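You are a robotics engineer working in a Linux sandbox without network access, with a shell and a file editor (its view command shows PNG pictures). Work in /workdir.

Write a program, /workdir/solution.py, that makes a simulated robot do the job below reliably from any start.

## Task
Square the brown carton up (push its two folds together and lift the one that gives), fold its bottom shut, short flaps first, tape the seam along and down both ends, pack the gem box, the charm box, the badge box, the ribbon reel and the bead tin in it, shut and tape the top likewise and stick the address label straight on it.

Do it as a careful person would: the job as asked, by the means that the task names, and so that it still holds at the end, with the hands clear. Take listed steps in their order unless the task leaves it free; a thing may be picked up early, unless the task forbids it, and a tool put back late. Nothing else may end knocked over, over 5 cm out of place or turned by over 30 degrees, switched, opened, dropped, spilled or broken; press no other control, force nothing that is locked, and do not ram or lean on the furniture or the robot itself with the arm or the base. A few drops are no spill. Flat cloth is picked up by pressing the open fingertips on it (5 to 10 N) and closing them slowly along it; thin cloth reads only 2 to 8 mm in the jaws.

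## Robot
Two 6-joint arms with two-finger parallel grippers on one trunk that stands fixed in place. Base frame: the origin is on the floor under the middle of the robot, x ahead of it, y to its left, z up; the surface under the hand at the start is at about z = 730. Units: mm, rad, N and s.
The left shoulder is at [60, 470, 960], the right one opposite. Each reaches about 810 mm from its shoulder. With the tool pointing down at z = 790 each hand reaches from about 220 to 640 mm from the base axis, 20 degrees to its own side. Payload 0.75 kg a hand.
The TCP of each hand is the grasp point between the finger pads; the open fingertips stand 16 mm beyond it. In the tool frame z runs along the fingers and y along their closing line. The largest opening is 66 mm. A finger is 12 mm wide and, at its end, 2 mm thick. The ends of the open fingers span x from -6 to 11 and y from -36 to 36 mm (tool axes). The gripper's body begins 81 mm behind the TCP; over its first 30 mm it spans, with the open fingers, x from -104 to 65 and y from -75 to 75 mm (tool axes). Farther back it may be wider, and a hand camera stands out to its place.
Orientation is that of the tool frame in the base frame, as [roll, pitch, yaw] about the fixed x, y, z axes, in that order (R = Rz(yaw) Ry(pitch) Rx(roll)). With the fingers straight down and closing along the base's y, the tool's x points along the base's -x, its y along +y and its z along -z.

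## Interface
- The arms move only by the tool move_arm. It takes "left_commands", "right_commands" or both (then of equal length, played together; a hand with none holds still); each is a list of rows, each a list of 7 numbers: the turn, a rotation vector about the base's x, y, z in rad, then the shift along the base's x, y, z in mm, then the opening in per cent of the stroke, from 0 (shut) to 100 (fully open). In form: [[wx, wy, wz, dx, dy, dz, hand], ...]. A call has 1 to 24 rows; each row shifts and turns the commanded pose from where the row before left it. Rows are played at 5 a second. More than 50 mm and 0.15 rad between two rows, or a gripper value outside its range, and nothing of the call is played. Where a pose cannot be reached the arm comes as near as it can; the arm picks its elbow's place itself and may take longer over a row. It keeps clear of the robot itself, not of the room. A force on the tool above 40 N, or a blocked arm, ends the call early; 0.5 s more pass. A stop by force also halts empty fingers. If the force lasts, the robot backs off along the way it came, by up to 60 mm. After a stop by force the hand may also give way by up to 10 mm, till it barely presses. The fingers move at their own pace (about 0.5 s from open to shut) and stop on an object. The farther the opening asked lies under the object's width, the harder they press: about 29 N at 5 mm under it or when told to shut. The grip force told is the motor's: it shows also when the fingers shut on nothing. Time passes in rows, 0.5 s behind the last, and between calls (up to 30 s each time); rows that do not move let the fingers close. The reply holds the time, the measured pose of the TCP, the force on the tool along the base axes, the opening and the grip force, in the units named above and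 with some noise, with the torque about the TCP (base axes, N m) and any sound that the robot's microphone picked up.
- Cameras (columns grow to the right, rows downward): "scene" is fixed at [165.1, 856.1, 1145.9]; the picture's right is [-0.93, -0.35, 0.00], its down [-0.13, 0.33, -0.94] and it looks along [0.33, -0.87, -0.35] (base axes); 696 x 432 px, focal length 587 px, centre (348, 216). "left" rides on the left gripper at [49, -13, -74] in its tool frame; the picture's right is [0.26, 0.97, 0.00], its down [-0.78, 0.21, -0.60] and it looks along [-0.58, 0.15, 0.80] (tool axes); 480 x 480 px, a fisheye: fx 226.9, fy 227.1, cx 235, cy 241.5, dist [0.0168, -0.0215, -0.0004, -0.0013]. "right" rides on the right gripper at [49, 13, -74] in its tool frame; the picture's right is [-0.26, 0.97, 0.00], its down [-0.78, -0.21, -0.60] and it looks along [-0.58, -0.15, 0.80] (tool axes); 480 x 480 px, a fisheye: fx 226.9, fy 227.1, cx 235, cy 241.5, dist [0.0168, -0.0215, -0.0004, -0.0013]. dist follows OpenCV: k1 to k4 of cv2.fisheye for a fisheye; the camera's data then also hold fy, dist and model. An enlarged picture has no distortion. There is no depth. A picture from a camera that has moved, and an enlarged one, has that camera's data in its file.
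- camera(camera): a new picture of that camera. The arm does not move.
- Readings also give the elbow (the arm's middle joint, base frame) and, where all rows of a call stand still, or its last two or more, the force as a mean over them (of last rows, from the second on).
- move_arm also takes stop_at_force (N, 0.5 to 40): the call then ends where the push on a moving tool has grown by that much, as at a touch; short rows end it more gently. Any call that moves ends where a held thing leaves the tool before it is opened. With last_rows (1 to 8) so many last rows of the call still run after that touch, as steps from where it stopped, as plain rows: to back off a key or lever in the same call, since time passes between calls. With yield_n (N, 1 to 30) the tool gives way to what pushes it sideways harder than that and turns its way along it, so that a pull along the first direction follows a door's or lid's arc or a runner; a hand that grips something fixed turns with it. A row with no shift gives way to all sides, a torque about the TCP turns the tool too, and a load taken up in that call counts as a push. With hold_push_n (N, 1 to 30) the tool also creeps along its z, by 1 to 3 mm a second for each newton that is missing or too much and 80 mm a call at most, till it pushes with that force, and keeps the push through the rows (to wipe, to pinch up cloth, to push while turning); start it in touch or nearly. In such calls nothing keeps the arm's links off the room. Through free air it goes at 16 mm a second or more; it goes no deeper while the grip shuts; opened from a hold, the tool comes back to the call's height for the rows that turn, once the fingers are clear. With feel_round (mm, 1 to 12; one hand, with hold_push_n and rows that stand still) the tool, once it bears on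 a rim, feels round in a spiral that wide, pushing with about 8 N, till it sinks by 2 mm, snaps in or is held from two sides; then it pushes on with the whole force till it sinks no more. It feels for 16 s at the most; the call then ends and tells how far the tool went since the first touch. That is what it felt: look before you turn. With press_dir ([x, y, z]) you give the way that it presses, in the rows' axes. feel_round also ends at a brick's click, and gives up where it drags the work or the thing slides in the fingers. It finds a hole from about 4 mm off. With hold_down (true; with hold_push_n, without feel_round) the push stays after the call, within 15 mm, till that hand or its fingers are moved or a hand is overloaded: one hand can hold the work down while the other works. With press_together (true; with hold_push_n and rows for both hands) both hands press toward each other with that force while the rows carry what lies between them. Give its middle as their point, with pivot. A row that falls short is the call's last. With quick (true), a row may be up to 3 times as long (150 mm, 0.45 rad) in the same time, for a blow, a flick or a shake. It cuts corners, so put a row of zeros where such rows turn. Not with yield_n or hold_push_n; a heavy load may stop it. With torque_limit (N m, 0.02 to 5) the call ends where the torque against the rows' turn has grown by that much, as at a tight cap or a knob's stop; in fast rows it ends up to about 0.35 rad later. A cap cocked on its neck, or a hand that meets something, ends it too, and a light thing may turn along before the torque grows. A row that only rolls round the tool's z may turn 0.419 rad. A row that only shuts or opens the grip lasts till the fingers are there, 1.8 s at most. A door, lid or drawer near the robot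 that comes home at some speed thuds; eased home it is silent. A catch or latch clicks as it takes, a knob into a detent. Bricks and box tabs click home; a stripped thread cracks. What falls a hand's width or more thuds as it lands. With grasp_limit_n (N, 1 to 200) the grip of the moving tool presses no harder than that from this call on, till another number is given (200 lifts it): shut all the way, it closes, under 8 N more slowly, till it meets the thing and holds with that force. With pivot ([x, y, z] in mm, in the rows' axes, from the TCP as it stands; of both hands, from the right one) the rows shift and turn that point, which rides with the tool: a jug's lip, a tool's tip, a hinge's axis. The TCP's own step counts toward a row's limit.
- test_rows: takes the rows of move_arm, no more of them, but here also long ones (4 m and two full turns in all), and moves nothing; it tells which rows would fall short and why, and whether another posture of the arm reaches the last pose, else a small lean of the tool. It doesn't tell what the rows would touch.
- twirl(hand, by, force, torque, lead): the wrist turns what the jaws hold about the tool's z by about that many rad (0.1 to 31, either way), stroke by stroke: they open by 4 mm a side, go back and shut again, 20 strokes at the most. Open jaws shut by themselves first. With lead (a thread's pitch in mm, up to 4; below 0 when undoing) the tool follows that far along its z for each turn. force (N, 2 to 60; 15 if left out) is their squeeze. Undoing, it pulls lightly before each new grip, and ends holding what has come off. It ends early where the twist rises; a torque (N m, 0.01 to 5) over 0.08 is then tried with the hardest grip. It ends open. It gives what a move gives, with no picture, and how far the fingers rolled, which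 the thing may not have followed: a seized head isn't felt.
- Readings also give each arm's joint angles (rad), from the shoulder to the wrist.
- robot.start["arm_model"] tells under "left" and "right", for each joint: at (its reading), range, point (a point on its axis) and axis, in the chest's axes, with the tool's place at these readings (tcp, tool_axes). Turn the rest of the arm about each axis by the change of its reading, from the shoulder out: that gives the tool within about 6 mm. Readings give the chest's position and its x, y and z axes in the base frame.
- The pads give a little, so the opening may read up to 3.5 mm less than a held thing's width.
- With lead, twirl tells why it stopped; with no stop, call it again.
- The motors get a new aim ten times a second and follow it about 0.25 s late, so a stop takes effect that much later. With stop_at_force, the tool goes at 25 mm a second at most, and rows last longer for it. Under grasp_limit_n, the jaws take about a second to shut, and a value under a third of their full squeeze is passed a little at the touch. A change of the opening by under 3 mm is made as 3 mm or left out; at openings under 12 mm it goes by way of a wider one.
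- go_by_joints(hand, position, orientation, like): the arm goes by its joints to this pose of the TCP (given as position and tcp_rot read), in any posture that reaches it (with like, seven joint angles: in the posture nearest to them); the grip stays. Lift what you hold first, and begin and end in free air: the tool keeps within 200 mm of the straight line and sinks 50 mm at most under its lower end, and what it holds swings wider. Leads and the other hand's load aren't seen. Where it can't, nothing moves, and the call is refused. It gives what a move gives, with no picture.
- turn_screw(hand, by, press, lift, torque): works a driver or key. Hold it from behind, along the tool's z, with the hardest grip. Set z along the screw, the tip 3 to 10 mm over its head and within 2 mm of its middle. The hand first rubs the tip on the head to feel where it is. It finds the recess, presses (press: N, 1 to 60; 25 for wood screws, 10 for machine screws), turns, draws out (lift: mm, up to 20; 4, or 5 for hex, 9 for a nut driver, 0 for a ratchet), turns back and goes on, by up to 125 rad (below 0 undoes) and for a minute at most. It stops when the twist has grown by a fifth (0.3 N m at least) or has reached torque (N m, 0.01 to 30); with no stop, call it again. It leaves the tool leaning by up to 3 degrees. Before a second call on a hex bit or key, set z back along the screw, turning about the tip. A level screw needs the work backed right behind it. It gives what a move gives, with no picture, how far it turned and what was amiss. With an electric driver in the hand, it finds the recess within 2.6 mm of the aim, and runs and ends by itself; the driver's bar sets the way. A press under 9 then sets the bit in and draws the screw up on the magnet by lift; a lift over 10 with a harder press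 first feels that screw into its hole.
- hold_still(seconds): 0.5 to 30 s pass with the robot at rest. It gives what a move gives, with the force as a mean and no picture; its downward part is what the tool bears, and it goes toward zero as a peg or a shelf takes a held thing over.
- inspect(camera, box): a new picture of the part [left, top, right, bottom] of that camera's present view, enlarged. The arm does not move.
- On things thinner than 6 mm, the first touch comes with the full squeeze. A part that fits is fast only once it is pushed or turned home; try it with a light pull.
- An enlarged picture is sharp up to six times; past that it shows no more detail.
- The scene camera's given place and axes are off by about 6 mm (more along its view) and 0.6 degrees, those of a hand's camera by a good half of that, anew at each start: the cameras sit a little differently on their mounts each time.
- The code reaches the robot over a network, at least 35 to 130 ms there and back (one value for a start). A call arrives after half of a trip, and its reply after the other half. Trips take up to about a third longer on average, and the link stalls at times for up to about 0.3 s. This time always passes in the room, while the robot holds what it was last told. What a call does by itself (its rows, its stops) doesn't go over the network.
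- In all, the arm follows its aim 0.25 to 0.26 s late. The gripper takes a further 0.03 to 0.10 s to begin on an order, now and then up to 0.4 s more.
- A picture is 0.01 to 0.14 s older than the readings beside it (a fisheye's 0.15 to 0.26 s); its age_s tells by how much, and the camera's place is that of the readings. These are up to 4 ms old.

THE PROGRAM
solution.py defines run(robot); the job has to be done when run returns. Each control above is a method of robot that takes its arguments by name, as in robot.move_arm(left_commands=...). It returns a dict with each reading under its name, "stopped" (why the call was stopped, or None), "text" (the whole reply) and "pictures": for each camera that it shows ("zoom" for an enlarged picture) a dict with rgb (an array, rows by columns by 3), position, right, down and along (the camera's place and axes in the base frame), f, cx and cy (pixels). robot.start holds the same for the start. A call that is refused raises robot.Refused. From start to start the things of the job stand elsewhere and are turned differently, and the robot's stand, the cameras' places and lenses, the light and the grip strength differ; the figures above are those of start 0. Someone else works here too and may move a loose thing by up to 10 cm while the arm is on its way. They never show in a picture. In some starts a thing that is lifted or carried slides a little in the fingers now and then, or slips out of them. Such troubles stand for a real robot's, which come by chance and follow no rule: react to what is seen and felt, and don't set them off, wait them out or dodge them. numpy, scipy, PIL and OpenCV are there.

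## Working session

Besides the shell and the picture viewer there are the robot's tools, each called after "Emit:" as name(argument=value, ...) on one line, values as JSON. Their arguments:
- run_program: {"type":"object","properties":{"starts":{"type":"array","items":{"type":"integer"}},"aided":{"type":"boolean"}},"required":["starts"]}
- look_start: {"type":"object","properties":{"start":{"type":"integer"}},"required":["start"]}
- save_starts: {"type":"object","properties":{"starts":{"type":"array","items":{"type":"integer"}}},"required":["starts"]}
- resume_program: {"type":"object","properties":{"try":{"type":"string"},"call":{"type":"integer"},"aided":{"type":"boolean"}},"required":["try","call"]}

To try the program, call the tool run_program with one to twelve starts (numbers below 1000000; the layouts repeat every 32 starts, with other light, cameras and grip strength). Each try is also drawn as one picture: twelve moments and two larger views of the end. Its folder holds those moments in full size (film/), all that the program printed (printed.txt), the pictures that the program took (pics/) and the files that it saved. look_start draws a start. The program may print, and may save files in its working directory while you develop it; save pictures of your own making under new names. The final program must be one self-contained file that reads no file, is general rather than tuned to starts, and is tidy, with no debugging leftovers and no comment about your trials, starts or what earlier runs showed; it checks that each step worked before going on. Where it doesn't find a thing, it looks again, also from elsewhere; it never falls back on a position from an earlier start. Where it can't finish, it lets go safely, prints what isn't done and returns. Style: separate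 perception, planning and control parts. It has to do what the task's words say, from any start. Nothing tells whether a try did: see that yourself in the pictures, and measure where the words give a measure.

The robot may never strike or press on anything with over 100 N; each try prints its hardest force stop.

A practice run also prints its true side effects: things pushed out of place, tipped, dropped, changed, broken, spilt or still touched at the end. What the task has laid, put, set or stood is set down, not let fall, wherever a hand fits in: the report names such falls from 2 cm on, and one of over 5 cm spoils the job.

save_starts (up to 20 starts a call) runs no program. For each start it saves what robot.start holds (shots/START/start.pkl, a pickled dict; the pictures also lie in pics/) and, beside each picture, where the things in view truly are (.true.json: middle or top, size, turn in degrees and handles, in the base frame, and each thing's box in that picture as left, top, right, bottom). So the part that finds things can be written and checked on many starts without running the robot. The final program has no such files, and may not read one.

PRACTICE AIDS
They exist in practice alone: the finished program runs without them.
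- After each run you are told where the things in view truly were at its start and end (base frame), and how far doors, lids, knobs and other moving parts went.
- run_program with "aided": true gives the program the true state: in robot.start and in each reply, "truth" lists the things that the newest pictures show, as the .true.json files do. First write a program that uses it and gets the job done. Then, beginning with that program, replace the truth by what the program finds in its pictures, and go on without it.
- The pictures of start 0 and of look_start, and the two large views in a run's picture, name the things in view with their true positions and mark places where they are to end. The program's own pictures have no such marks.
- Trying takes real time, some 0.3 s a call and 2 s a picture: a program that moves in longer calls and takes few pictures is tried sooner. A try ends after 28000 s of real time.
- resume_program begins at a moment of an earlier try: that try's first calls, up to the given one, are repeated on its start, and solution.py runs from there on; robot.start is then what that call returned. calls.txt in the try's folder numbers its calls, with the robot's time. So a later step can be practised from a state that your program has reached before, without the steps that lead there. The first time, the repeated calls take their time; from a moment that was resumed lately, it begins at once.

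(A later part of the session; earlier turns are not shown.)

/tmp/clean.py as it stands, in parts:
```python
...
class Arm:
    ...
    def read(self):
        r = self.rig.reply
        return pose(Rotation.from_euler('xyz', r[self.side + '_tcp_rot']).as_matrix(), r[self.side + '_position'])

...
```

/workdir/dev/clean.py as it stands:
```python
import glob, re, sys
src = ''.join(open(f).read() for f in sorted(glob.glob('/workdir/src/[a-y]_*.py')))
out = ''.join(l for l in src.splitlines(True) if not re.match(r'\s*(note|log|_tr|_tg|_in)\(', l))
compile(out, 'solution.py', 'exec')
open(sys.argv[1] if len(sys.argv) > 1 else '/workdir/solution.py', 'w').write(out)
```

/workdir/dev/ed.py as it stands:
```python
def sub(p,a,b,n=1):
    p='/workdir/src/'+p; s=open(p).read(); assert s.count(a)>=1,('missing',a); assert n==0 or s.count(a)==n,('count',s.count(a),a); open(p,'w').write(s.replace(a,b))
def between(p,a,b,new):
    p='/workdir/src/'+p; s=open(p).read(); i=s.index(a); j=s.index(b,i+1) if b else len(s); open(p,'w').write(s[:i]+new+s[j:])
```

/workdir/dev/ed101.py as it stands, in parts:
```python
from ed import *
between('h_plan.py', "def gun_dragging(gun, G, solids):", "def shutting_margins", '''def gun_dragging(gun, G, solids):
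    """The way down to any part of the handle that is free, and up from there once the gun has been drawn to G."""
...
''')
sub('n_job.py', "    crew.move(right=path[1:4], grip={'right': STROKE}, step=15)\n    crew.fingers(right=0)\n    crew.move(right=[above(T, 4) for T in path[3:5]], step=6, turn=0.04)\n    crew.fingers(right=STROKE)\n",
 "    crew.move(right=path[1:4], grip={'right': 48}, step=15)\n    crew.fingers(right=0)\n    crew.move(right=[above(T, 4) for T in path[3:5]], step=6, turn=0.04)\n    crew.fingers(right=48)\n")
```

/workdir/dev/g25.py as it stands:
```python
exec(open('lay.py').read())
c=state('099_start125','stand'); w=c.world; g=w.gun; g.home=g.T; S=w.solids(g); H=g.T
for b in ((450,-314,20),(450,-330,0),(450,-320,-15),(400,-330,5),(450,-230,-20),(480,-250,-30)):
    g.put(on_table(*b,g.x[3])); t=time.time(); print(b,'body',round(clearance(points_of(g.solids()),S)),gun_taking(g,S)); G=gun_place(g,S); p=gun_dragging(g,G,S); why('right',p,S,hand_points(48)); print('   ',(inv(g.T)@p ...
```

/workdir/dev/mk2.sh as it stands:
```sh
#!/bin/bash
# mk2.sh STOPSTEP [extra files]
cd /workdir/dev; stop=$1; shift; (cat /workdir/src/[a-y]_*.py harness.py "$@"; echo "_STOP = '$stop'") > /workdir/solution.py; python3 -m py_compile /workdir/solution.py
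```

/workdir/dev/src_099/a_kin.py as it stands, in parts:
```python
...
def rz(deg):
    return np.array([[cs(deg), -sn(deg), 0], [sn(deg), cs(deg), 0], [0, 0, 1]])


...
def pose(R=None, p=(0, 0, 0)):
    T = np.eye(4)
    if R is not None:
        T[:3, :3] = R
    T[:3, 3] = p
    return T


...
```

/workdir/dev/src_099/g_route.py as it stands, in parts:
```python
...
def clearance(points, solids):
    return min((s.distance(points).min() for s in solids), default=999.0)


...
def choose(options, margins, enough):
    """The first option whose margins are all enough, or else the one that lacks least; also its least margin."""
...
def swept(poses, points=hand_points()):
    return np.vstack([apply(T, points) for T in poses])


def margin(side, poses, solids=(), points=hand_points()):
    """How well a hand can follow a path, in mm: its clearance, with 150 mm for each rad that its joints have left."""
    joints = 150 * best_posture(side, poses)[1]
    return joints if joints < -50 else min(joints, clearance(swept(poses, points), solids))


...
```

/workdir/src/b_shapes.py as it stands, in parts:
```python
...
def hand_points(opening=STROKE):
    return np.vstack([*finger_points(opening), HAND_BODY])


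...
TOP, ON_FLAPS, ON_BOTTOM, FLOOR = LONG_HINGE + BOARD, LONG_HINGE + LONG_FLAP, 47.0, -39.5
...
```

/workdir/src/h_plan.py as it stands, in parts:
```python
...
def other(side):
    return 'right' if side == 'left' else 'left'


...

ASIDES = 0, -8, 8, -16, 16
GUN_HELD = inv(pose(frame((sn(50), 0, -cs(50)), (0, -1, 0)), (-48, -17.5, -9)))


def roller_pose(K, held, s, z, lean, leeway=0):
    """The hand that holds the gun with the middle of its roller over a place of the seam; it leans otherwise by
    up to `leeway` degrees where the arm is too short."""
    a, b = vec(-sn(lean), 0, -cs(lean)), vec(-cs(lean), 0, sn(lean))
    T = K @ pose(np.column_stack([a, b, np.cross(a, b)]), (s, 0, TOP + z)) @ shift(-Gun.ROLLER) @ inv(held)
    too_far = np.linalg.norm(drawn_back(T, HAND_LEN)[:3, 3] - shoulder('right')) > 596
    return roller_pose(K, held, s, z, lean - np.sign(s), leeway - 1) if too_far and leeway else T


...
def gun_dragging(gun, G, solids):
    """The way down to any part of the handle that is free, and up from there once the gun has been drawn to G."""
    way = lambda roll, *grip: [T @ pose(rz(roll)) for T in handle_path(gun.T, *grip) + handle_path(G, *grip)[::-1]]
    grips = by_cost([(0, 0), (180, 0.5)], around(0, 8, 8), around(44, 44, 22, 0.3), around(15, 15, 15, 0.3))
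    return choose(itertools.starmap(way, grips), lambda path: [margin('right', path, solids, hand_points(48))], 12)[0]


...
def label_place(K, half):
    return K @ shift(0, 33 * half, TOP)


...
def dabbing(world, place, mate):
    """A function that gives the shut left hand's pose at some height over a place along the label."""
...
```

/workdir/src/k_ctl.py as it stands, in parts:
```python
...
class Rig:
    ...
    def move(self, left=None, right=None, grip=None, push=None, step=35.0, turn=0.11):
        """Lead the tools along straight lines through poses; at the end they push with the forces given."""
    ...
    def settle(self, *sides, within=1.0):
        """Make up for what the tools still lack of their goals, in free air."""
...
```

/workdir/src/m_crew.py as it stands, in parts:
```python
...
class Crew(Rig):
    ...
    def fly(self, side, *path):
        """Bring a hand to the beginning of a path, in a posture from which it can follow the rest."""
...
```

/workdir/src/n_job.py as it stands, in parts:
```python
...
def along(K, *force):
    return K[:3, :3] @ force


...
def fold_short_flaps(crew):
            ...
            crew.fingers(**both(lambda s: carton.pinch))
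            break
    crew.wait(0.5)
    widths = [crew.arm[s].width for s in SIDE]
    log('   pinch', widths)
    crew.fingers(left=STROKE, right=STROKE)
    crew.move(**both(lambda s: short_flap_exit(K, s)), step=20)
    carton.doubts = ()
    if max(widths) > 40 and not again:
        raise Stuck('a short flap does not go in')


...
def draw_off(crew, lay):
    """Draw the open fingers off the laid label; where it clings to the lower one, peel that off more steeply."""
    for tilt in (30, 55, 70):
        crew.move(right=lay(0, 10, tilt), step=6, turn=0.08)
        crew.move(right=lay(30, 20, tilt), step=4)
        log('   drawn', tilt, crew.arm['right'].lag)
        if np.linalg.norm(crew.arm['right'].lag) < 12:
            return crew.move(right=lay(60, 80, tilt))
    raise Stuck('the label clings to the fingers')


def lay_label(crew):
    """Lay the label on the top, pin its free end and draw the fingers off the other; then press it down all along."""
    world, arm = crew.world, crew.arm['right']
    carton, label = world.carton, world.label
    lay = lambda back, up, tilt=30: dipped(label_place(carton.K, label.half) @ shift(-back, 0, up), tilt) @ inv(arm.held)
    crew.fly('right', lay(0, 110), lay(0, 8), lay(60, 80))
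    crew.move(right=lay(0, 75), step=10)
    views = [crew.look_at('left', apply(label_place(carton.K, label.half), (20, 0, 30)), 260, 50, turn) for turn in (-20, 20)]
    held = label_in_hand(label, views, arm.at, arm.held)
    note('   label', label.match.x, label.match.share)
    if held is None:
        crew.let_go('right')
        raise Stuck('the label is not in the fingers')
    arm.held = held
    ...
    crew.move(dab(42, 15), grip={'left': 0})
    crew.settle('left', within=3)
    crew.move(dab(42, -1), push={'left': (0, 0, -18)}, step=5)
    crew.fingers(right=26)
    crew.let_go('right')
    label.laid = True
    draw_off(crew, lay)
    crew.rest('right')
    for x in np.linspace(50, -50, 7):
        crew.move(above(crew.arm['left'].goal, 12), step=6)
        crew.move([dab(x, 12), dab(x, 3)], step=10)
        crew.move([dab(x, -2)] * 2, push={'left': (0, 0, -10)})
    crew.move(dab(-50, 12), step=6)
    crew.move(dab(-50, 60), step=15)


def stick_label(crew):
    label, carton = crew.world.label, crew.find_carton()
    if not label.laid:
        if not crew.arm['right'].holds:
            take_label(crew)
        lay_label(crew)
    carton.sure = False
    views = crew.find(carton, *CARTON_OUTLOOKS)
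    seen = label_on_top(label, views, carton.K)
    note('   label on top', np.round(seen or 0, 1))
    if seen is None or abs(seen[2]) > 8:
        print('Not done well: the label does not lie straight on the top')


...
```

```bash
cd /workdir/dev; cp -r ../src src_100; cat > e101.py <<'E'
from ed import *
sub('h_plan.py',"T = K @ pose(np.column_stack([a, b, np.cross(a, b)]), (s, 0, TOP + z))","T = K @ pose(rz(GUN_TOE) @ np.column_stack([a, b, np.cross(a, b)]), (s, 0, TOP + z))")
sub('h_plan.py',"ASIDES = 0, -8, 8, -16, 16\n","ASIDES = 0, -8, 8, -16, 16\nGUN_TOE = 3.0  # degrees by which the gun turns in the grip when it bears on the carton\n")
sub('h_plan.py',"""    return choose(itertools.starmap(way, grips), lambda path: [margin('right', path, solids, hand_points(48))], 12)[0]
""","""    margins = lambda path: [3 * margin('right', path) - 40, clearance(swept(path, hand_points(48)), solids)]
    return choose(itertools.starmap(way, grips), margins, 12)[0]
""")
sub('n_job.py',"if max(widths) > 40 and not again","if max(widths) > 30 and not again")
sub('n_job.py',"""    for tilt in (30, 55, 70):
        crew.move(right=lay(0, 10, tilt)""","""    for tilt in (30 if margin('right', [lay(30, 20)]) > 0 else 42, 55, 70):
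        crew.move(right=lay(0, 10, tilt)""")
sub('n_job.py',"return crew.move(right=lay(60, 80, tilt))","return crew.move(right=lay(45, 80, max(tilt, 55)))")
sub('n_job.py',"crew.fly('right', lay(0, 110), lay(0, 8), lay(60, 80))","crew.fly('right', lay(0, 110), lay(0, 8), lay(45, 80, 55))")
sub('n_job.py',"pin its free end and draw the fingers off the other; then press it down all along.","pin its free end and draw the fingers off the other.")
between('n_job.py',"    for x in np.linspace(50, -50, 7):\n","def stick_label(crew):",'''    crew.move(dab(42, 12), step=6)
    crew.move(dab(42, 60), step=15)


def press_label(crew):
    """Press the laid label down all along."""
    world = crew.world
    dab = dabbing(world, label_place(world.carton.K, world.label.half), crew.arm['right'].at)
    crew.fly('left', dab(50, 60), dab(50, 0), dab(-50, 0))
    crew.move(dab(50, 15), grip={'left': 0})
    crew.settle('left', within=3)
    for x in np.linspace(50, -50, 7):
        crew.move([dab(x, 12), dab(x, 3)], step=10)
        crew.move([dab(x, -2)] * 2, push={'left': (0, 0, -10)})
        crew.move(dab(x, 12), step=6)
    crew.move(dab(-50, 60), step=15)


''')
sub('n_job.py',"""        lay_label(crew)
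    carton.sure = False
""","""        lay_label(crew)
    press_label(crew)
    carton.sure = False
""")
E
cat ed.py; python3 e101.py; diff -r src_100 ../src; python3 g25.py; ls ../runs | grep -E "^(09[4-9]|100)_" | sed 's/_start/ /' | awk '{a[$1]=a[$1]" "($2%32)} END{for(k in a) print k, a[k]}' | sort
```

```text
def sub(p,a,b,n=1):
    p='/workdir/src/'+p; s=open(p).read(); assert s.count(a)>=1,('missing',a); assert n==0 or s.count(a)==n,('count',s.count(a),a); open(p,'w').write(s.replace(a,b))
def between(p,a,b,new):
    p='/workdir/src/'+p; s=open(p).read(); i=s.index(a); j=s.index(b,i+1) if b else len(s); open(p,'w').write(s[:i]+new+s[j:])
diff -r src_100/h_plan.py ../src/h_plan.py
114a115
> GUN_TOE = 3.0  # degrees by which the gun turns in the grip when it bears on the carton
122c123
<     T = K @ pose(np.column_stack([a, b, np.cross(a, b)]), (s, 0, TOP + z)) @ shift(-Gun.ROLLER) @ inv(held)
---
>     T = K @ pose(rz(GUN_TOE) @ np.column_stack([a, b, np.cross(a, b)]), (s, 0, TOP + z)) @ shift(-Gun.ROLLER) @ inv(held)
161c162,163
<     return choose(itertools.starmap(way, grips), lambda path: [margin('right', path, solids, hand_points(48))], 12)[0]
---
>     margins = lambda path: [3 * margin('right', path) - 40, clearance(swept(path, hand_points(48)), solids)]
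>     return choose(itertools.starmap(way, grips), margins, 12)[0]
diff -r src_100/n_job.py ../src/n_job.py
190c190
<     if max(widths) > 40 and not again:
---
>     if max(widths) > 30 and not again:
488c488
<     for tilt in (30, 55, 70):
---
>     for tilt in (30 if margin('right', [lay(30, 20)]) > 0 else 42, 55, 70):
493c493
<             return crew.move(right=lay(60, 80, tilt))
---
>             return crew.move(right=lay(45, 80, max(tilt, 55)))
498c498
<     """Lay the label on the top, pin its free end and draw the fingers off the other; then press it down all along."""
---
>     """Lay the label on the top, pin its free end and draw the fingers off the other."""
502c502
<     crew.fly('right', lay(0, 110), lay(0, 8), lay(60, 80))
---
>     crew.fly('right', lay(0, 110), lay(0, 8), lay(45, 80, 55))
526a527,537
>     crew.move(dab(42, 12), step=6)
>     crew.move(dab(42, 60), step=15)
> 
> 
> def press_label(crew):
>     """Press the laid label down all along."""
>     world = crew.world
>     dab = dabbing(world, label_place(world.carton.K, world.label.half), crew.arm['right'].at)
>     crew.fly('left', dab(50, 60), dab(50, 0), dab(-50, 0))
>     crew.move(dab(50, 15), grip={'left': 0})
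>     crew.settle('left', within=3)
528d538
<         crew.move(above(crew.arm['left'].goal, 12), step=6)
531c541
<     crew.move(dab(-50, 12), step=6)
---
>         crew.move(dab(x, 12), step=6)
540a551
>     press_label(crew)
(450, -314, 20) body 4 (16, -16.194481997437094)
   right 49 s10=45 s10=24 s10=9 s10=-5 s10=26 s10=41 s0=44 s10=63
    [-136.  -10.   22.] [   0.    0. -100.] -1.0 0
(450, -330, 0) body 3 (16, -6.585468714208446)
   right 32 s10=36 s0=28 s0=24 s10=16 s0=33 s0=24 s0=29 s0=37
    [-114.  -18.   22.] [ 50.   0. -87.] -1.0 0
(450, -320, -15) body 4 (16, 14.004847696517004)
   right 28 s10=45 s10=31 s10=21 s10=14 s10=20 s10=25 s10=46 s10=59
    [-92. -18.  22.] [ 26.  -0. -97.] -1.0 0
(400, -330, 5) body -7 (-16, -30.356410188078996)
   right 47 s10=61 s0=38 s10=37 s10=22 s10=20 s10=24 s10=45 s10=60
    [-92. -18.  22.] [   0.    0. -100.] -1.0 0
(450, -230, -20) body -4 (-8, 14.932035526590766)
   right 25 s4=17 s4=17 s4=17 s4=14 s10=24 sing=25 s0=44 s0=59
    [-114.  -18.   22.] [ 26.  -0. -97.] -1.0 0
(480, -250, -30) body 20 (-16, 12.355759041140516)
   right 81 s4=6 s4=6 s4=6 s4=6 s10=20 s10=24 s10=38 s10=52
    [-48. -26.  22.] [   0.    0. -100.] -1.0 0
094  2 4 5 8 10 20 21 22 26 31
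095  0 1 3 6 7 9 11 12 13 14 15 16
096  7
097  7 16 17 18 19 23 24 25 27 28 29 30
098  23 30
099  4 5 8 10 20 21 22 26 28 29 31 2
100  0 1 3 4 6 9 10 11 12 20 26 29
```

```bash
cd /workdir/dev; python3 clean.py; python3 lint.py ../solution.py; cp ../solution.py /tmp/clean_101.py; wc -l ../solution.py; grep -n "_ = \|, _\b" ../solution.py | head -20; ./mk2.sh label; grep -n "^_TG\|_INJECT *=" ../solution.py; python3 -c "import ast;ast.parse(open('/workdir/solution.py').read())"
```

```text
undefined []
unused arg spread x
long lines [] 2531
2530 ../solution.py
537:            u, _, vt = np.linalg.svd(np.column_stack([pic['right'], pic['down'], pic['along']]))
799:    k = np.repeat(np.arange(len(solids)), [len(p) for p, _ in edges])
800:    own = np.vstack([p for p, _ in edges])
801:    pts = np.vstack([apply(s.T, p) for s, (p, _) in zip(solids, edges)])
849:                                           for v, colour, k, own, n, seen, _ in found])
1006:    T, joints, _ = chain(side, q)
1083:    return [tuple(value for value, _ in c) for c in combined]
1676:        postures_ = {}
2244:    aside, _ = gun_taking(gun, solids)
2362:    way, (lean, skew, tilt), _ = picking(item, world.solids(item))
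2612:_TG = True; _INJECT = True
```

Emit:
run_program(starts=[173,174,175,167,176,177,178,179,184,185,187,189], aided=true)

```text
start 173: the program ran to its end; ended at 1338 s after 825 calls; force stops 0; side effects: none; picture: runs/101_start173/film.png
truly, at the start (base frame, mm): brown carton middle [446.0, 95.0, 732.0], turned -92.0 degrees; gem box middle [553.0, 309.0, 744.0], turned -119.0 degrees; brown carton inside top [407.0, 96.0, 808.0], turned -92.0 degrees; charm box middle [381.0, 313.0, 745.0], turned 71.0 degrees; badge box middle [408.0, 404.0, 742.0], turned 171.0 degrees; ribbon reel middle [428.0, 500.0, 744.0], turned 73.0 degrees; bead tin middle [657.0, 392.0, 743.0], turned 45.0 degrees; address label middle [516.0, -407.0, 805.0], turned -90.0 degrees; brown carton back bottom flap middle [358.0, -52.0, 741.0], turned to 0.0 degrees (shut 90.0, open 0.0); brown carton front bottom flap middle [362.0, 98.0, 732.0], turned to 0.0 degrees (shut 90.0, open 0.0); brown carton back wall middle [441.0, -55.0, 741.0], turned to 178.0 degrees (shut 90.0, open 0.0); brown carton left bottom flap middle [367.0, 133.0, 738.0], turned to 0.0 degrees (shut 90.0, open 0.0); brown carton left wall middle [447.0, 130.0, 738.0], turned to 2.0 degrees (shut 90.0, open 0.0); brown carton back top flap middle [525.0, -57.0, 741.0], turned to 0.0 degrees (shut 90.0, open 0.0); brown carton front top flap middle [530.0, 93.0, 732.0], turned to 0.0 degrees (shut 90.0, open 0.0); brown carton left top flap middle [527.0, 128.0, 738.0], turned to 0.0 degrees (shut 90.0, open 0.0)
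truly, at the end (base frame, mm): brown carton middle [489.0, 14.0, 777.0], turned -32.0 degrees; address label middle [431.0, -77.0, 825.0], turned 59.0 degrees; brown carton left top flap middle [383.0, -12.0, 819.0], turned to 90.0 degrees (shut 90.0, open 0.0); brown carton back top flap middle [423.0, -81.0, 823.0], turned to 90.3 degrees (shut 90.0, open 0.0); brown carton back wall middle [403.0, -113.0, 777.0], turned to 87.9 degrees (shut 90.0, open 0.0); brown carton left wall middle [351.0, 9.0, 777.0], turned to 92.1 degrees (shut 90.0, open 0.0); brown carton front top flap middle [469.0, -18.0, 823.0], turned to 90.2 degrees (shut 90.0, open 0.0); red tape gun middle [555.0, -235.0, 759.0], turned 0.0 degrees; label feeder middle [542.0, -406.0, 767.0], turned -90.0 degrees
truly, parts that move: brown carton back bottom flap turns from 90 (shut) to 0 (open) degrees: 0 at the start, -2.8 to 90.5 on the way, 90 at the end; brown carton front bottom flap turns from 90 (shut) to 0 (open) degrees: 0 at the start, -2.1 to 90.5 on the way, 90 at the end; brown carton back wall turns from 90 (shut) to 0 (open) degrees: 178 at the start, 45.3 to 178 on the way, 87.9 at the end; brown carton left bottom flap turns from 90 (shut) to 0 (open) degrees: 0 at the start, 0 to 158.4 on the way, 89.7 at the end; brown carton left wall turns from 90 (shut) to 0 (open) degrees: 2 at the start, 2 to 134.7 on the way, 92.1 at the end; brown carton back top flap turns from 90 (shut) to 0 (open) degrees: 0 at the start, -1.9 to 90.5 on the way, 90.3 at the end; brown carton front top flap turns from 90 (shut) to 0 (open) degrees: 0 at the start, 0 to 90.4 on the way, 90.2 at the end; brown carton left top flap turns from 90 (shut) to 0 (open) degrees: 0 at the start, 0 to 155.7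 on the way, 90 at the end
== survey 85 (cpu 14) [442  92  -2   2]
   table 729.4 E 337 gun [ 543.3 -234.6] label [ 510.2 -411.9    0. ] shares [ 6.3  8.9  9.1  9.4 10.  10.   9.6  9.7]
== square 140 (cpu 3) [518 118  -2  90]
spot [435 -60 148  20  35  31  12  39  20  48  60  62  55  31]
== stand 162 (cpu 6) [435 -57 149  86]
   short [3.8 5.8 1.3] [-6.3  2.4 -2. ]
   [170] STOP stopped in row 3 (left hand): the held thing left the tool <shut_carton:2354 fold_short_flaps:2166>
   gun 0.67 [-14.    0.4  16. ]
   tape + + + + + + + + + + + 1 0 9 6
   tape + + + + + + + + + + + 1 0 10 9
   gun 0.92 [ 4.2 -0.2 -2. ]
   tape + + + + + + + + + + + + + 8 9
== tape 367 (cpu 5) [433 -77 150  93]
turn [453.3 -32.2] 12.08
== turn 398 (cpu 1) [455 -30  69  88]
spot [420  45 128  28  79  20  51  46  36  36]
the charm box is not where it was; backing off
     at [557] pack_item:2438 take_item:2385 update:1903
== pack 607 (cpu 5) [405  36 134  87]
spot [435 -45 148  20  52  21  18  39  31  28  31  66]
   short [ 3.7  3.9 -2.9] [-6.8  3.3 -0.5]
   gun 0.96 [ 1.5 -0.7 -1.5]
   tape + + + + + + + + + + + + + 11 11
== tape2 753 (cpu 8) [441 -54 148  88]
label -20.0 25.0 1
   label [-2.8 -1.6 -0.  14.7] 0.93
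   label on top [-1.9 31.1  0.2]
== label 825 (cpu 2) [441 -54 148  88]

start 174: the program ran to its end; ended at 1179 s after 728 calls; force stops 0; side effects: none; picture: runs/101_start174/film.png
truly, at the start (base frame, mm): brown carton middle [410.0, 80.0, 732.0], turned -90.0 degrees; gem box middle [322.0, 265.0, 744.0], turned -103.0 degrees; brown carton inside top [370.0, 80.0, 808.0], turned -90.0 degrees; charm box middle [431.0, 222.0, 745.0], turned 1.0 degrees; badge box middle [518.0, 441.0, 742.0], turned -107.0 degrees; ribbon reel middle [587.0, 164.0, 744.0], turned -3.0 degrees; bead tin middle [635.0, 334.0, 743.0], turned -147.0 degrees; address label middle [465.0, -440.0, 805.0], turned -90.0 degrees; brown carton back bottom flap middle [326.0, -70.0, 741.0], turned to 0.0 degrees (shut 90.0, open 0.0); brown carton front bottom flap middle [326.0, 80.0, 732.0], turned to 0.0 degrees (shut 90.0, open 0.0); brown carton left bottom flap middle [330.0, 115.0, 738.0], turned to 0.0 degrees (shut 90.0, open 0.0); brown carton back wall middle [410.0, -70.0, 741.0], turned to 178.0 degrees (shut 90.0, open 0.0); brown carton left wall middle [410.0, 115.0, 738.0], turned to 2.0 degrees (shut 90.0, open 0.0); brown carton back top flap middle [494.0, -70.0, 741.0], turned to 0.0 degrees (shut 90.0, open 0.0); brown carton front top flap middle [494.0, 80.0, 732.0], turned to 0.0 degrees (shut 90.0, open 0.0); brown carton left top flap middle [490.0, 115.0, 738.0], turned to 0.0 degrees (shut 90.0, open 0.0)
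truly, at the end (base frame, mm): brown carton middle [451.0, -9.0, 777.0], turned -30.0 degrees; address label middle [401.0, -107.0, 825.0], turned 61.0 degrees; brown carton left top flap middle [349.0, -39.0, 819.0], turned to 90.0 degrees (shut 90.0, open 0.0); brown carton back top flap middle [394.0, -109.0, 823.0], turned to 90.3 degrees (shut 90.0, open 0.0); brown carton back wall middle [375.0, -143.0, 777.0], turned to 90.2 degrees (shut 90.0, open 0.0); brown carton left wall middle [316.0, -20.0, 777.0], turned to 89.8 degrees (shut 90.0, open 0.0); brown carton front top flap middle [432.0, -42.0, 823.0], turned to 90.2 degrees (shut 90.0, open 0.0); red tape gun middle [450.0, -285.0, 759.0], turned 1.0 degrees; label feeder middle [491.0, -440.0, 767.0], turned -90.0 degrees
truly, parts that move: brown carton back bottom flap turns from 90 (shut) to 0 (open) degrees: 0 at the start, -1.7 to 90.4 on the way, 90 at the end; brown carton front bottom flap turns from 90 (shut) to 0 (open) degrees: 0 at the start, -1.5 to 90.4 on the way, 90 at the end; brown carton left bottom flap turns from 90 (shut) to 0 (open) degrees: 0 at the start, 0 to 152.4 on the way, 89.7 at the end; brown carton back wall turns from 90 (shut) to 0 (open) degrees: 178 at the start, 45.2 to 178 on the way, 90.2 at the end; brown carton left wall turns from 90 (shut) to 0 (open) degrees: 2 at the start, 2 to 134.9 on the way, 89.8 at the end; brown carton back top flap turns from 90 (shut) to 0 (open) degrees: 0 at the start, -2.7 to 90.4 on the way, 90.3 at the end; brown carton front top flap turns from 90 (shut) to 0 (open) degrees: 0 at the start, 0 to 90.4 on the way, 90.2 at the end; brown carton left top flap turns from 90 (shut) to 0 (open) degrees: 0 at the start, 0 to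 152.4 on the way, 90 at the end
== survey 85 (cpu 14) [415  83   0   2]
   table 728.8 E 245 gun [ 453.3 -277.2] label [ 468.7 -437.5   -0.2] shares [ 9.3  9.4  8.9  9.4  9.9  9.8  9.7 10. ]
== square 149 (cpu 5) [469  56 -10  90]
spot [425 -60 148 102  20  30  35  44  28  49  58  69  50  37]
== stand 171 (cpu 2) [418 -56 148  83]
   short [ 1.   2.3 -0.6] [-7.6  1.   1. ]
   gun 0.95 [-3.5 -1.3  3.5]
   tape + + + + + + + + + + + + + + +
== tape 287 (cpu 3) [411 -67 145  90]
turn [431.2 -21.9] 19.68
== turn 318 (cpu 1) [430 -21  71  91]
spot [360   0 105  60  62  30  56  39  47  22]
== pack 509 (cpu 11) [361   2 105  91]
spot [425 -60 148 102  20  20  35  31  48  32  27  64]
   short [ 2.7  2.6 -0.7] [-3.2  2.6  0.1]
   gun 0.95 [ 4.3 -0.9 -2.3]
   tape 11 + + + + + + + + + + + + 11 +
== tape2 654 (cpu 3) [418 -74 150  90]
label -10.0 30.0 1
   label [-0.5 -0.5  0.5 17.8] 0.97
   label on top [-4.5 32.5  0.2]
== label 728 (cpu 1) [417 -74 150  90]

start 175: the program ran to its end; ended at 1198 s after 752 calls; force stops 0; side effects: none; picture: runs/101_start175/film.png
truly, at the start (base frame, mm): brown carton middle [410.0, -20.0, 732.0], turned -90.0 degrees; gem box middle [331.0, 149.0, 744.0], turned 173.0 degrees; brown carton inside top [370.0, -20.0, 808.0], turned -90.0 degrees; charm box middle [296.0, 335.0, 745.0], turned 89.0 degrees; badge box middle [385.0, 370.0, 742.0], turned -43.0 degrees; ribbon reel middle [521.0, 327.0, 744.0], turned 79.0 degrees; bead tin middle [437.0, 219.0, 743.0], turned -29.0 degrees; address label middle [465.0, -540.0, 805.0], turned -90.0 degrees; brown carton back bottom flap middle [326.0, -170.0, 741.0], turned to 0.0 degrees (shut 90.0, open 0.0); brown carton back wall middle [410.0, -170.0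, 741.0], turned to 178.0 degrees (shut 90.0, open 0.0); brown carton front bottom flap middle [326.0, -20.0, 732.0], turned to 0.0 degrees (shut 90.0, open 0.0); brown carton left bottom flap middle [330.0, 15.0, 738.0], turned to 0.0 degrees (shut 90.0, open 0.0); brown carton left wall middle [410.0, 15.0, 738.0], turned to 2.0 degrees (shut 90.0, open 0.0); brown carton back top flap middle [494.0, -170.0, 741.0], turned to 0.0 degrees (shut 90.0, open 0.0); brown carton front top flap middle [494.0, -20.0, 732.0], turned to 0.0 degrees (shut 90.0, open 0.0); brown carton left top flap middle [490.0, 15.0, 738.0], turned to 0.0 degrees (shut 90.0, open 0.0)
truly, at the end (base frame, mm): brown carton middle [458.0, -6.0, 777.0], turned -32.0 degrees; address label middle [405.0, -101.0, 825.0], turned 58.0 degrees; brown carton left top flap middle [352.0, -33.0, 819.0], turned to 90.0 degrees (shut 90.0, open 0.0); brown carton back top flap middle [393.0, -101.0, 823.0], turned to 90.3 degrees (shut 90.0, open 0.0); brown carton back wall middle [373.0, -134.0, 777.0], turned to 87.7 degrees (shut 90.0, open 0.0); brown carton left wall middle [320.0, -11.0, 777.0], turned to 92.3 degrees (shut 90.0, open 0.0); brown carton front top flap middle [438.0, -39.0, 823.0], turned to 90.2 degrees (shut 90.0, open 0.0); red tape gun middle [452.0, -384.0, 759.0], turned 1.0 degrees; label feeder middle [491.0, -540.0, 767.0], turned -90.0 degrees
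truly, parts that move: brown carton back bottom flap turns from 90 (shut) to 0 (open) degrees: 0 at the start, -2.1 to 90.5 on the way, 90 at the end; brown carton back wall turns from 90 (shut) to 0 (open) degrees: 178 at the start, 45 to 178 on the way, 87.7 at the end; brown carton front bottom flap turns from 90 (shut) to 0 (open) degrees: 0 at the start, -1.6 to 90.5 on the way, 90 at the end; brown carton left bottom flap turns from 90 (shut) to 0 (open) degrees: 0 at the start, 0 to 154.1 on the way, 89.7 at the end; brown carton left wall turns from 90 (shut) to 0 (open) degrees: 2 at the start, 2 to 135 on the way, 92.3 at the end; brown carton back top flap turns from 90 (shut) to 0 (open) degrees: 0 at the start, -1.9 to 90.4 on the way, 90.3 at the end; brown carton front top flap turns from 90 (shut) to 0 (open) degrees: 0 at the start, 0 to 90.4 on the way, 90.2 at the end; brown carton left top flap turns from 90 (shut) to 0 (open) degrees: 0 at the start, 0 to 154.8 on the way, 90 at the end
== survey 85 (cpu 14) [418 -19   0   2]
   table 729.1 E 247 gun [ 455.9 -380.6] label [ 471.4 -540.3   -0.2] shares [ 9.3  9.8  9.7  8.6 10.   9.2  9.4  9.9]
== square 142 (cpu 4) [468 -15  -4  91]
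spot [425 -60 148 100  49  30  22  44  28  50  58  69  50  37]
== stand 165 (cpu 3) [425 -52 149  85]
   short [2.8 3.9 0.6] [-6.   1.9 -1.2]
   [173] STOP stopped in row 3 (right hand): the held thing left the tool <shut_carton:2354 fold_short_flaps:2166>
   gun 0.97 [-1.2 -0.4  2.7]
   tape + + + + + + + + + + + + + 8 8
== tape 287 (cpu 3) [433 -73 150  93]
turn [453.3 -28.1] 12.1
== turn 320 (cpu 1) [453 -28  70  88]
spot [315 -45 105  13  17  11  45  31  25  11  10]
   [353] STOP stopped in row 5 (left hand): the held thing left the tool <pack:2448 pack_item:2438 take_item:2399>
the grip was lost; backing off
     at [353] pack_item:2438 take_item:2399 move:1689
== pack 538 (cpu 142) [319 -43 105  88]
spot [425 -60 148 100  56  21  22  31  48  33  27  65]
   short [ 1.4  3.7 -0.5] [-4.4  1.4  0.7]
   gun 0.97 [ 6.6  0.2 -4.5]
   tape + + + + + + + + + + + + + + +
== tape2 679 (cpu 3) [424 -70 148  88]
label -10.0 30.0 1
   label [ 2.4  0.9  1.  17. ] 0.95
   label on top [-7.3 31.7 -0.1]
== label 752 (cpu 1) [423 -69 148  88]

start 167: the program ran to its end; ended at 1216 s after 720 calls; force stops 0; side effects: none; picture: runs/101_start167/film.png
truly, at the start (base frame, mm): brown carton middle [415.0, 16.0, 732.0], turned -104.0 degrees; gem box middle [396.0, 229.0, 744.0], turned -23.0 degrees; brown carton inside top [377.0, 26.0, 808.0], turned -104.0 degrees; charm box middle [651.0, 185.0, 745.0], turned 30.0 degrees; badge box middle [577.0, 360.0, 742.0], turned 158.0 degrees; ribbon reel middle [338.0, 322.0, 744.0], turned 28.0 degrees; bead tin middle [498.0, 260.0, 743.0], turned 176.0 degrees; address label middle [564.0, -559.0, 805.0], turned -68.0 degrees; brown carton back bottom flap middle [298.0, -110.0, 741.0], turned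 to 0.0 degrees (shut 90.0, open 0.0); brown carton back wall middle [380.0, -129.0, 741.0], turned to 178.0 degrees (shut 90.0, open 0.0); brown carton front bottom flap middle [334.0, 36.0, 732.0], turned to 0.0 degrees (shut 90.0, open 0.0); brown carton back top flap middle [461.0, -149.0, 741.0], turned to 0.0 degrees (shut 90.0, open 0.0); brown carton left bottom flap middle [346.0, 69.0, 738.0], turned to 0.0 degrees (shut 90.0, open 0.0); brown carton left wall middle [423.0, 50.0, 738.0], turned to 2.0 degrees (shut 90.0, open 0.0); brown carton front top flap middle [497.0, -3.0, 732.0], turned to 0.0 degrees (shut 90.0, open 0.0); brown carton left top flap middle [501.0, 32.0, 738.0], turned to 0.0 degrees (shut 90.0, open 0.0)
truly, at the end (base frame, mm): brown carton middle [457.0, -7.0, 777.0], turned -27.0 degrees; address label middle [412.0, -104.0, 825.0], turned 62.0 degrees; brown carton left top flap middle [353.0, -42.0, 819.0], turned to 90.8 degrees (shut 90.0, open 0.0); brown carton back top flap middle [400.0, -107.0, 823.0], turned to 90.3 degrees (shut 90.0, open 0.0); brown carton back wall middle [382.0, -141.0, 777.0], turned to 87.8 degrees (shut 90.0, open 0.0); brown carton left wall middle [320.0, -23.0, 777.0], turned to 92.2 degrees (shut 90.0, open 0.0); brown carton front top flap middle [440.0, -41.0, 823.0], turned to 90.3 degrees (shut 90.0, open 0.0); red tape gun middle [450.0, -384.0, 759.0], turned 2.0 degrees
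truly, parts that move: brown carton back bottom flap turns from 90 (shut) to 0 (open) degrees: 0 at the start, -1.7 to 90.3 on the way, 90 at the end; brown carton back wall turns from 90 (shut) to 0 (open) degrees: 178 at the start, 45.7 to 178 on the way, 87.8 at the end; brown carton front bottom flap turns from 90 (shut) to 0 (open) degrees: 0 at the start, -1.5 to 90.4 on the way, 90 at the end; brown carton back top flap turns from 90 (shut) to 0 (open) degrees: 0 at the start, -2.2 to 90.4 on the way, 90.3 at the end; brown carton left bottom flap turns from 90 (shut) to 0 (open) degrees: 0 at the start, 0 to 154.7 on the way, 89.7 at the end; brown carton left wall turns from 90 (shut) to 0 (open) degrees: 2 at the start, 2 to 134.3 on the way, 92.2 at the end; brown carton front top flap turns from 90 (shut) to 0 (open) degrees: 0 at the start, 0 to 90.4 on the way, 90.3 at the end; brown carton left top flap turns from 90 (shut) to 0 (open) degrees: 0 at the start, 0 to 155.1 on the way, 90.8 at the end
== survey 85 (cpu 14) [413  17 -14   2]
   table 730.9 E 239 gun [ 446.  -379.6] label [ 559.4 -560.2   22. ] shares [8.4 9.7 9.5 9.3 9.8 9.3 9.5 9.5]
== square 142 (cpu 4) [492  60  -8  89]
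spot [425 -60 148 108  50  30  23  44  28  50  58  69  50  36]
== stand 164 (cpu 1) [424 -51 148  83]
   short [ 1.7  2.8 -1.3] [-10.3   3.6   0.9]
   [172] STOP stopped in row 3 (right hand): the held thing left the tool <shut_carton:2354 fold_short_flaps:2166>
   [173] STOP stopped in row 1 (left hand): the held thing left the tool <shut_carton:2354 fold_short_flaps:2166>
   gun 0.91 [-3.5 -1.8  5.2]
   tape + + + + + + + + + + + + + 11 10
== tape 284 (cpu 3) [417 -71 147  93]
turn [437.1 -25.9] 24.55
== turn 316 (cpu 1) [437 -25  70  88]
spot [375  30 135  81  47  25  54  59  43  59  14]
== pack 502 (cpu 34) [375  32 134  87]
spot [425 -60 148 108  50  23  23  33  47  33  28  65]
   short [4.7 5.6 0.4] [-4.6  2.2  0.8]
   [534] STOP stopped in row 3 (right hand): the held thing left the tool <shut_carton:2354 fold_short_flaps:2166>
   gun 0.79 [-5.8 -1.3  7. ]
   tape + + + + + + + + + + + + + + +
== tape2 647 (cpu 3) [418 -75 152  87]
label -50.0 25.0 1
   label [-1.4  5.5  1.9 20.3] 0.58
   label on top [-5.6 30.3 -1.4]
== label 720 (cpu 2) [419 -74 153  88]

start 176: the program ran to its end; ended at 1126 s after 711 calls; force stops 0; side effects: none; picture: runs/101_start176/film.png
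truly, at the start (base frame, mm): brown carton middle [438.0, 46.0, 732.0], turned -83.0 degrees; gem box middle [333.0, 238.0, 744.0], turned -107.0 degrees; brown carton inside top [399.0, 41.0, 808.0], turned -83.0 degrees; charm box middle [577.0, 395.0, 745.0], turned -19.0 degrees; badge box middle [404.0, 422.0, 742.0], turned 88.0 degrees; ribbon reel middle [479.0, 414.0, 744.0], turned 102.0 degrees; bead tin middle [479.0, 310.0, 743.0], turned -2.0 degrees; address label middle [484.0, -441.0, 805.0], turned -78.0 degrees; brown carton front bottom flap middle [355.0, 35.0, 732.0], turned to 0.0 degrees (shut 90.0, open 0.0); brown carton left bottom flap middle [354.0, 70.0, 738.0], turned to 0.0 degrees (shut 90.0, open 0.0); brown carton back bottom flap middle [374.0, -114.0, 741.0], turned to 0.0 degrees (shut 90.0, open 0.0); brown carton left wall middle [434.0, 80.0, 738.0], turned to 2.0 degrees (shut 90.0, open 0.0); brown carton back wall middle [457.0, -103.0, 741.0], turned to 178.0 degrees (shut 90.0, open 0.0); brown carton left top flap middle [513.0, 90.0, 738.0], turned to 0.0 degrees (shut 90.0, open 0.0); brown carton front top flap middle [521.0, 56.0, 732.0], turned to 0.0 degrees (shut 90.0, open 0.0); brown carton back top flap middle [540.0, -93.0, 741.0], turned to 0.0 degrees (shut 90.0, open 0.0)
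truly, at the end (base frame, mm): brown carton middle [458.0, -1.0, 777.0], turned -28.0 degrees; address label middle [409.0, -96.0, 825.0], turned 61.0 degrees; brown carton left top flap middle [356.0, -33.0, 819.0], turned to 90.0 degrees (shut 90.0, open 0.0); brown carton back top flap middle [402.0, -101.0, 823.0], turned to 90.3 degrees (shut 90.0, open 0.0); brown carton back wall middle [384.0, -135.0, 777.0], turned to 89.5 degrees (shut 90.0, open 0.0); brown carton left wall middle [322.0, -15.0, 777.0], turned to 90.5 degrees (shut 90.0, open 0.0); brown carton front top flap middle [440.0, -34.0, 823.0], turned to 90.2 degrees (shut 90.0, open 0.0); red tape gun middle [502.0, -286.0, 759.0], turned 0.0 degrees; label feeder middle [509.0, -435.0, 767.0], turned -78.0 degrees
truly, parts that move: brown carton front bottom flap turns from 90 (shut) to 0 (open) degrees: 0 at the start, -2.6 to 90.3 on the way, 90 at the end; brown carton left bottom flap turns from 90 (shut) to 0 (open) degrees: 0 at the start, 0 to 149.8 on the way, 89.7 at the end; brown carton back bottom flap turns from 90 (shut) to 0 (open) degrees: 0 at the start, -3.1 to 90.3 on the way, 90 at the end; brown carton left wall turns from 90 (shut) to 0 (open) degrees: 2 at the start, 2 to 133.8 on the way, 90.5 at the end; brown carton back wall turns from 90 (shut) to 0 (open) degrees: 178 at the start, 46.2 to 178 on the way, 89.5 at the end; brown carton left top flap turns from 90 (shut) to 0 (open) degrees: 0 at the start, 0 to 151.8 on the way, 90 at the end; brown carton front top flap turns from 90 (shut) to 0 (open) degrees: 0 at the start, 0 to 90.4 on the way, 90.2 at the end; brown carton back top flap turns from 90 (shut) to 0 (open) degrees: 0 at the start, -2.7 to 90.4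 on the way, 90.3 at the end
== survey 85 (cpu 14) [440  44   7   2]
   table 731.7 E 293 gun [ 499.1 -281.4] label [ 482.9 -441.8   11.9] shares [ 9.5  9.4  9.3  8.6 10.   9.8  9.8  9.9]
== square 140 (cpu 3) [508  72  -6  88]
spot [425 -60 148  54  40  30  20  43  27  50  59  69  50  36]
== stand 163 (cpu 2) [424 -53 150  84]
   short [2.1 5.4 4.1] [-8.3  2.8  2.5]
   gun 0.97 [ 2.7 -0.4 -2.9]
   tape + + + + + + + + + + + + + 10 10
== tape 275 (cpu 4) [413 -71 146  91]
turn [433.4 -26. ] 16.91
== turn 306 (cpu 2) [436 -25  70  90]
spot [405  45 135  57  21  23  53  55  39  54  14]
== pack 495 (cpu 21) [407  44 135  89]
spot [425 -60 148  54  40  23  20  34  47  33  28  65]
   short [3.7 4.2 0.3] [-7.3  3.5 -0.1]
   gun 0.96 [ 4.8 -0.5 -1.9]
   tape + + + + + + + + + + + + + + 11
== tape2 640 (cpu 3) [420 -71 151  89]
label -50.0 35.0 1
   label [ 1.4  2.6  0.5 20.4] 0.61
   label on top [-3.6 30.2 -0.5]
== label 711 (cpu 3) [421 -69 151  90]

start 177: the program ran to its end; ended at 1357 s after 811 calls; force stops 0; side effects: none; picture: runs/101_start177/film.png
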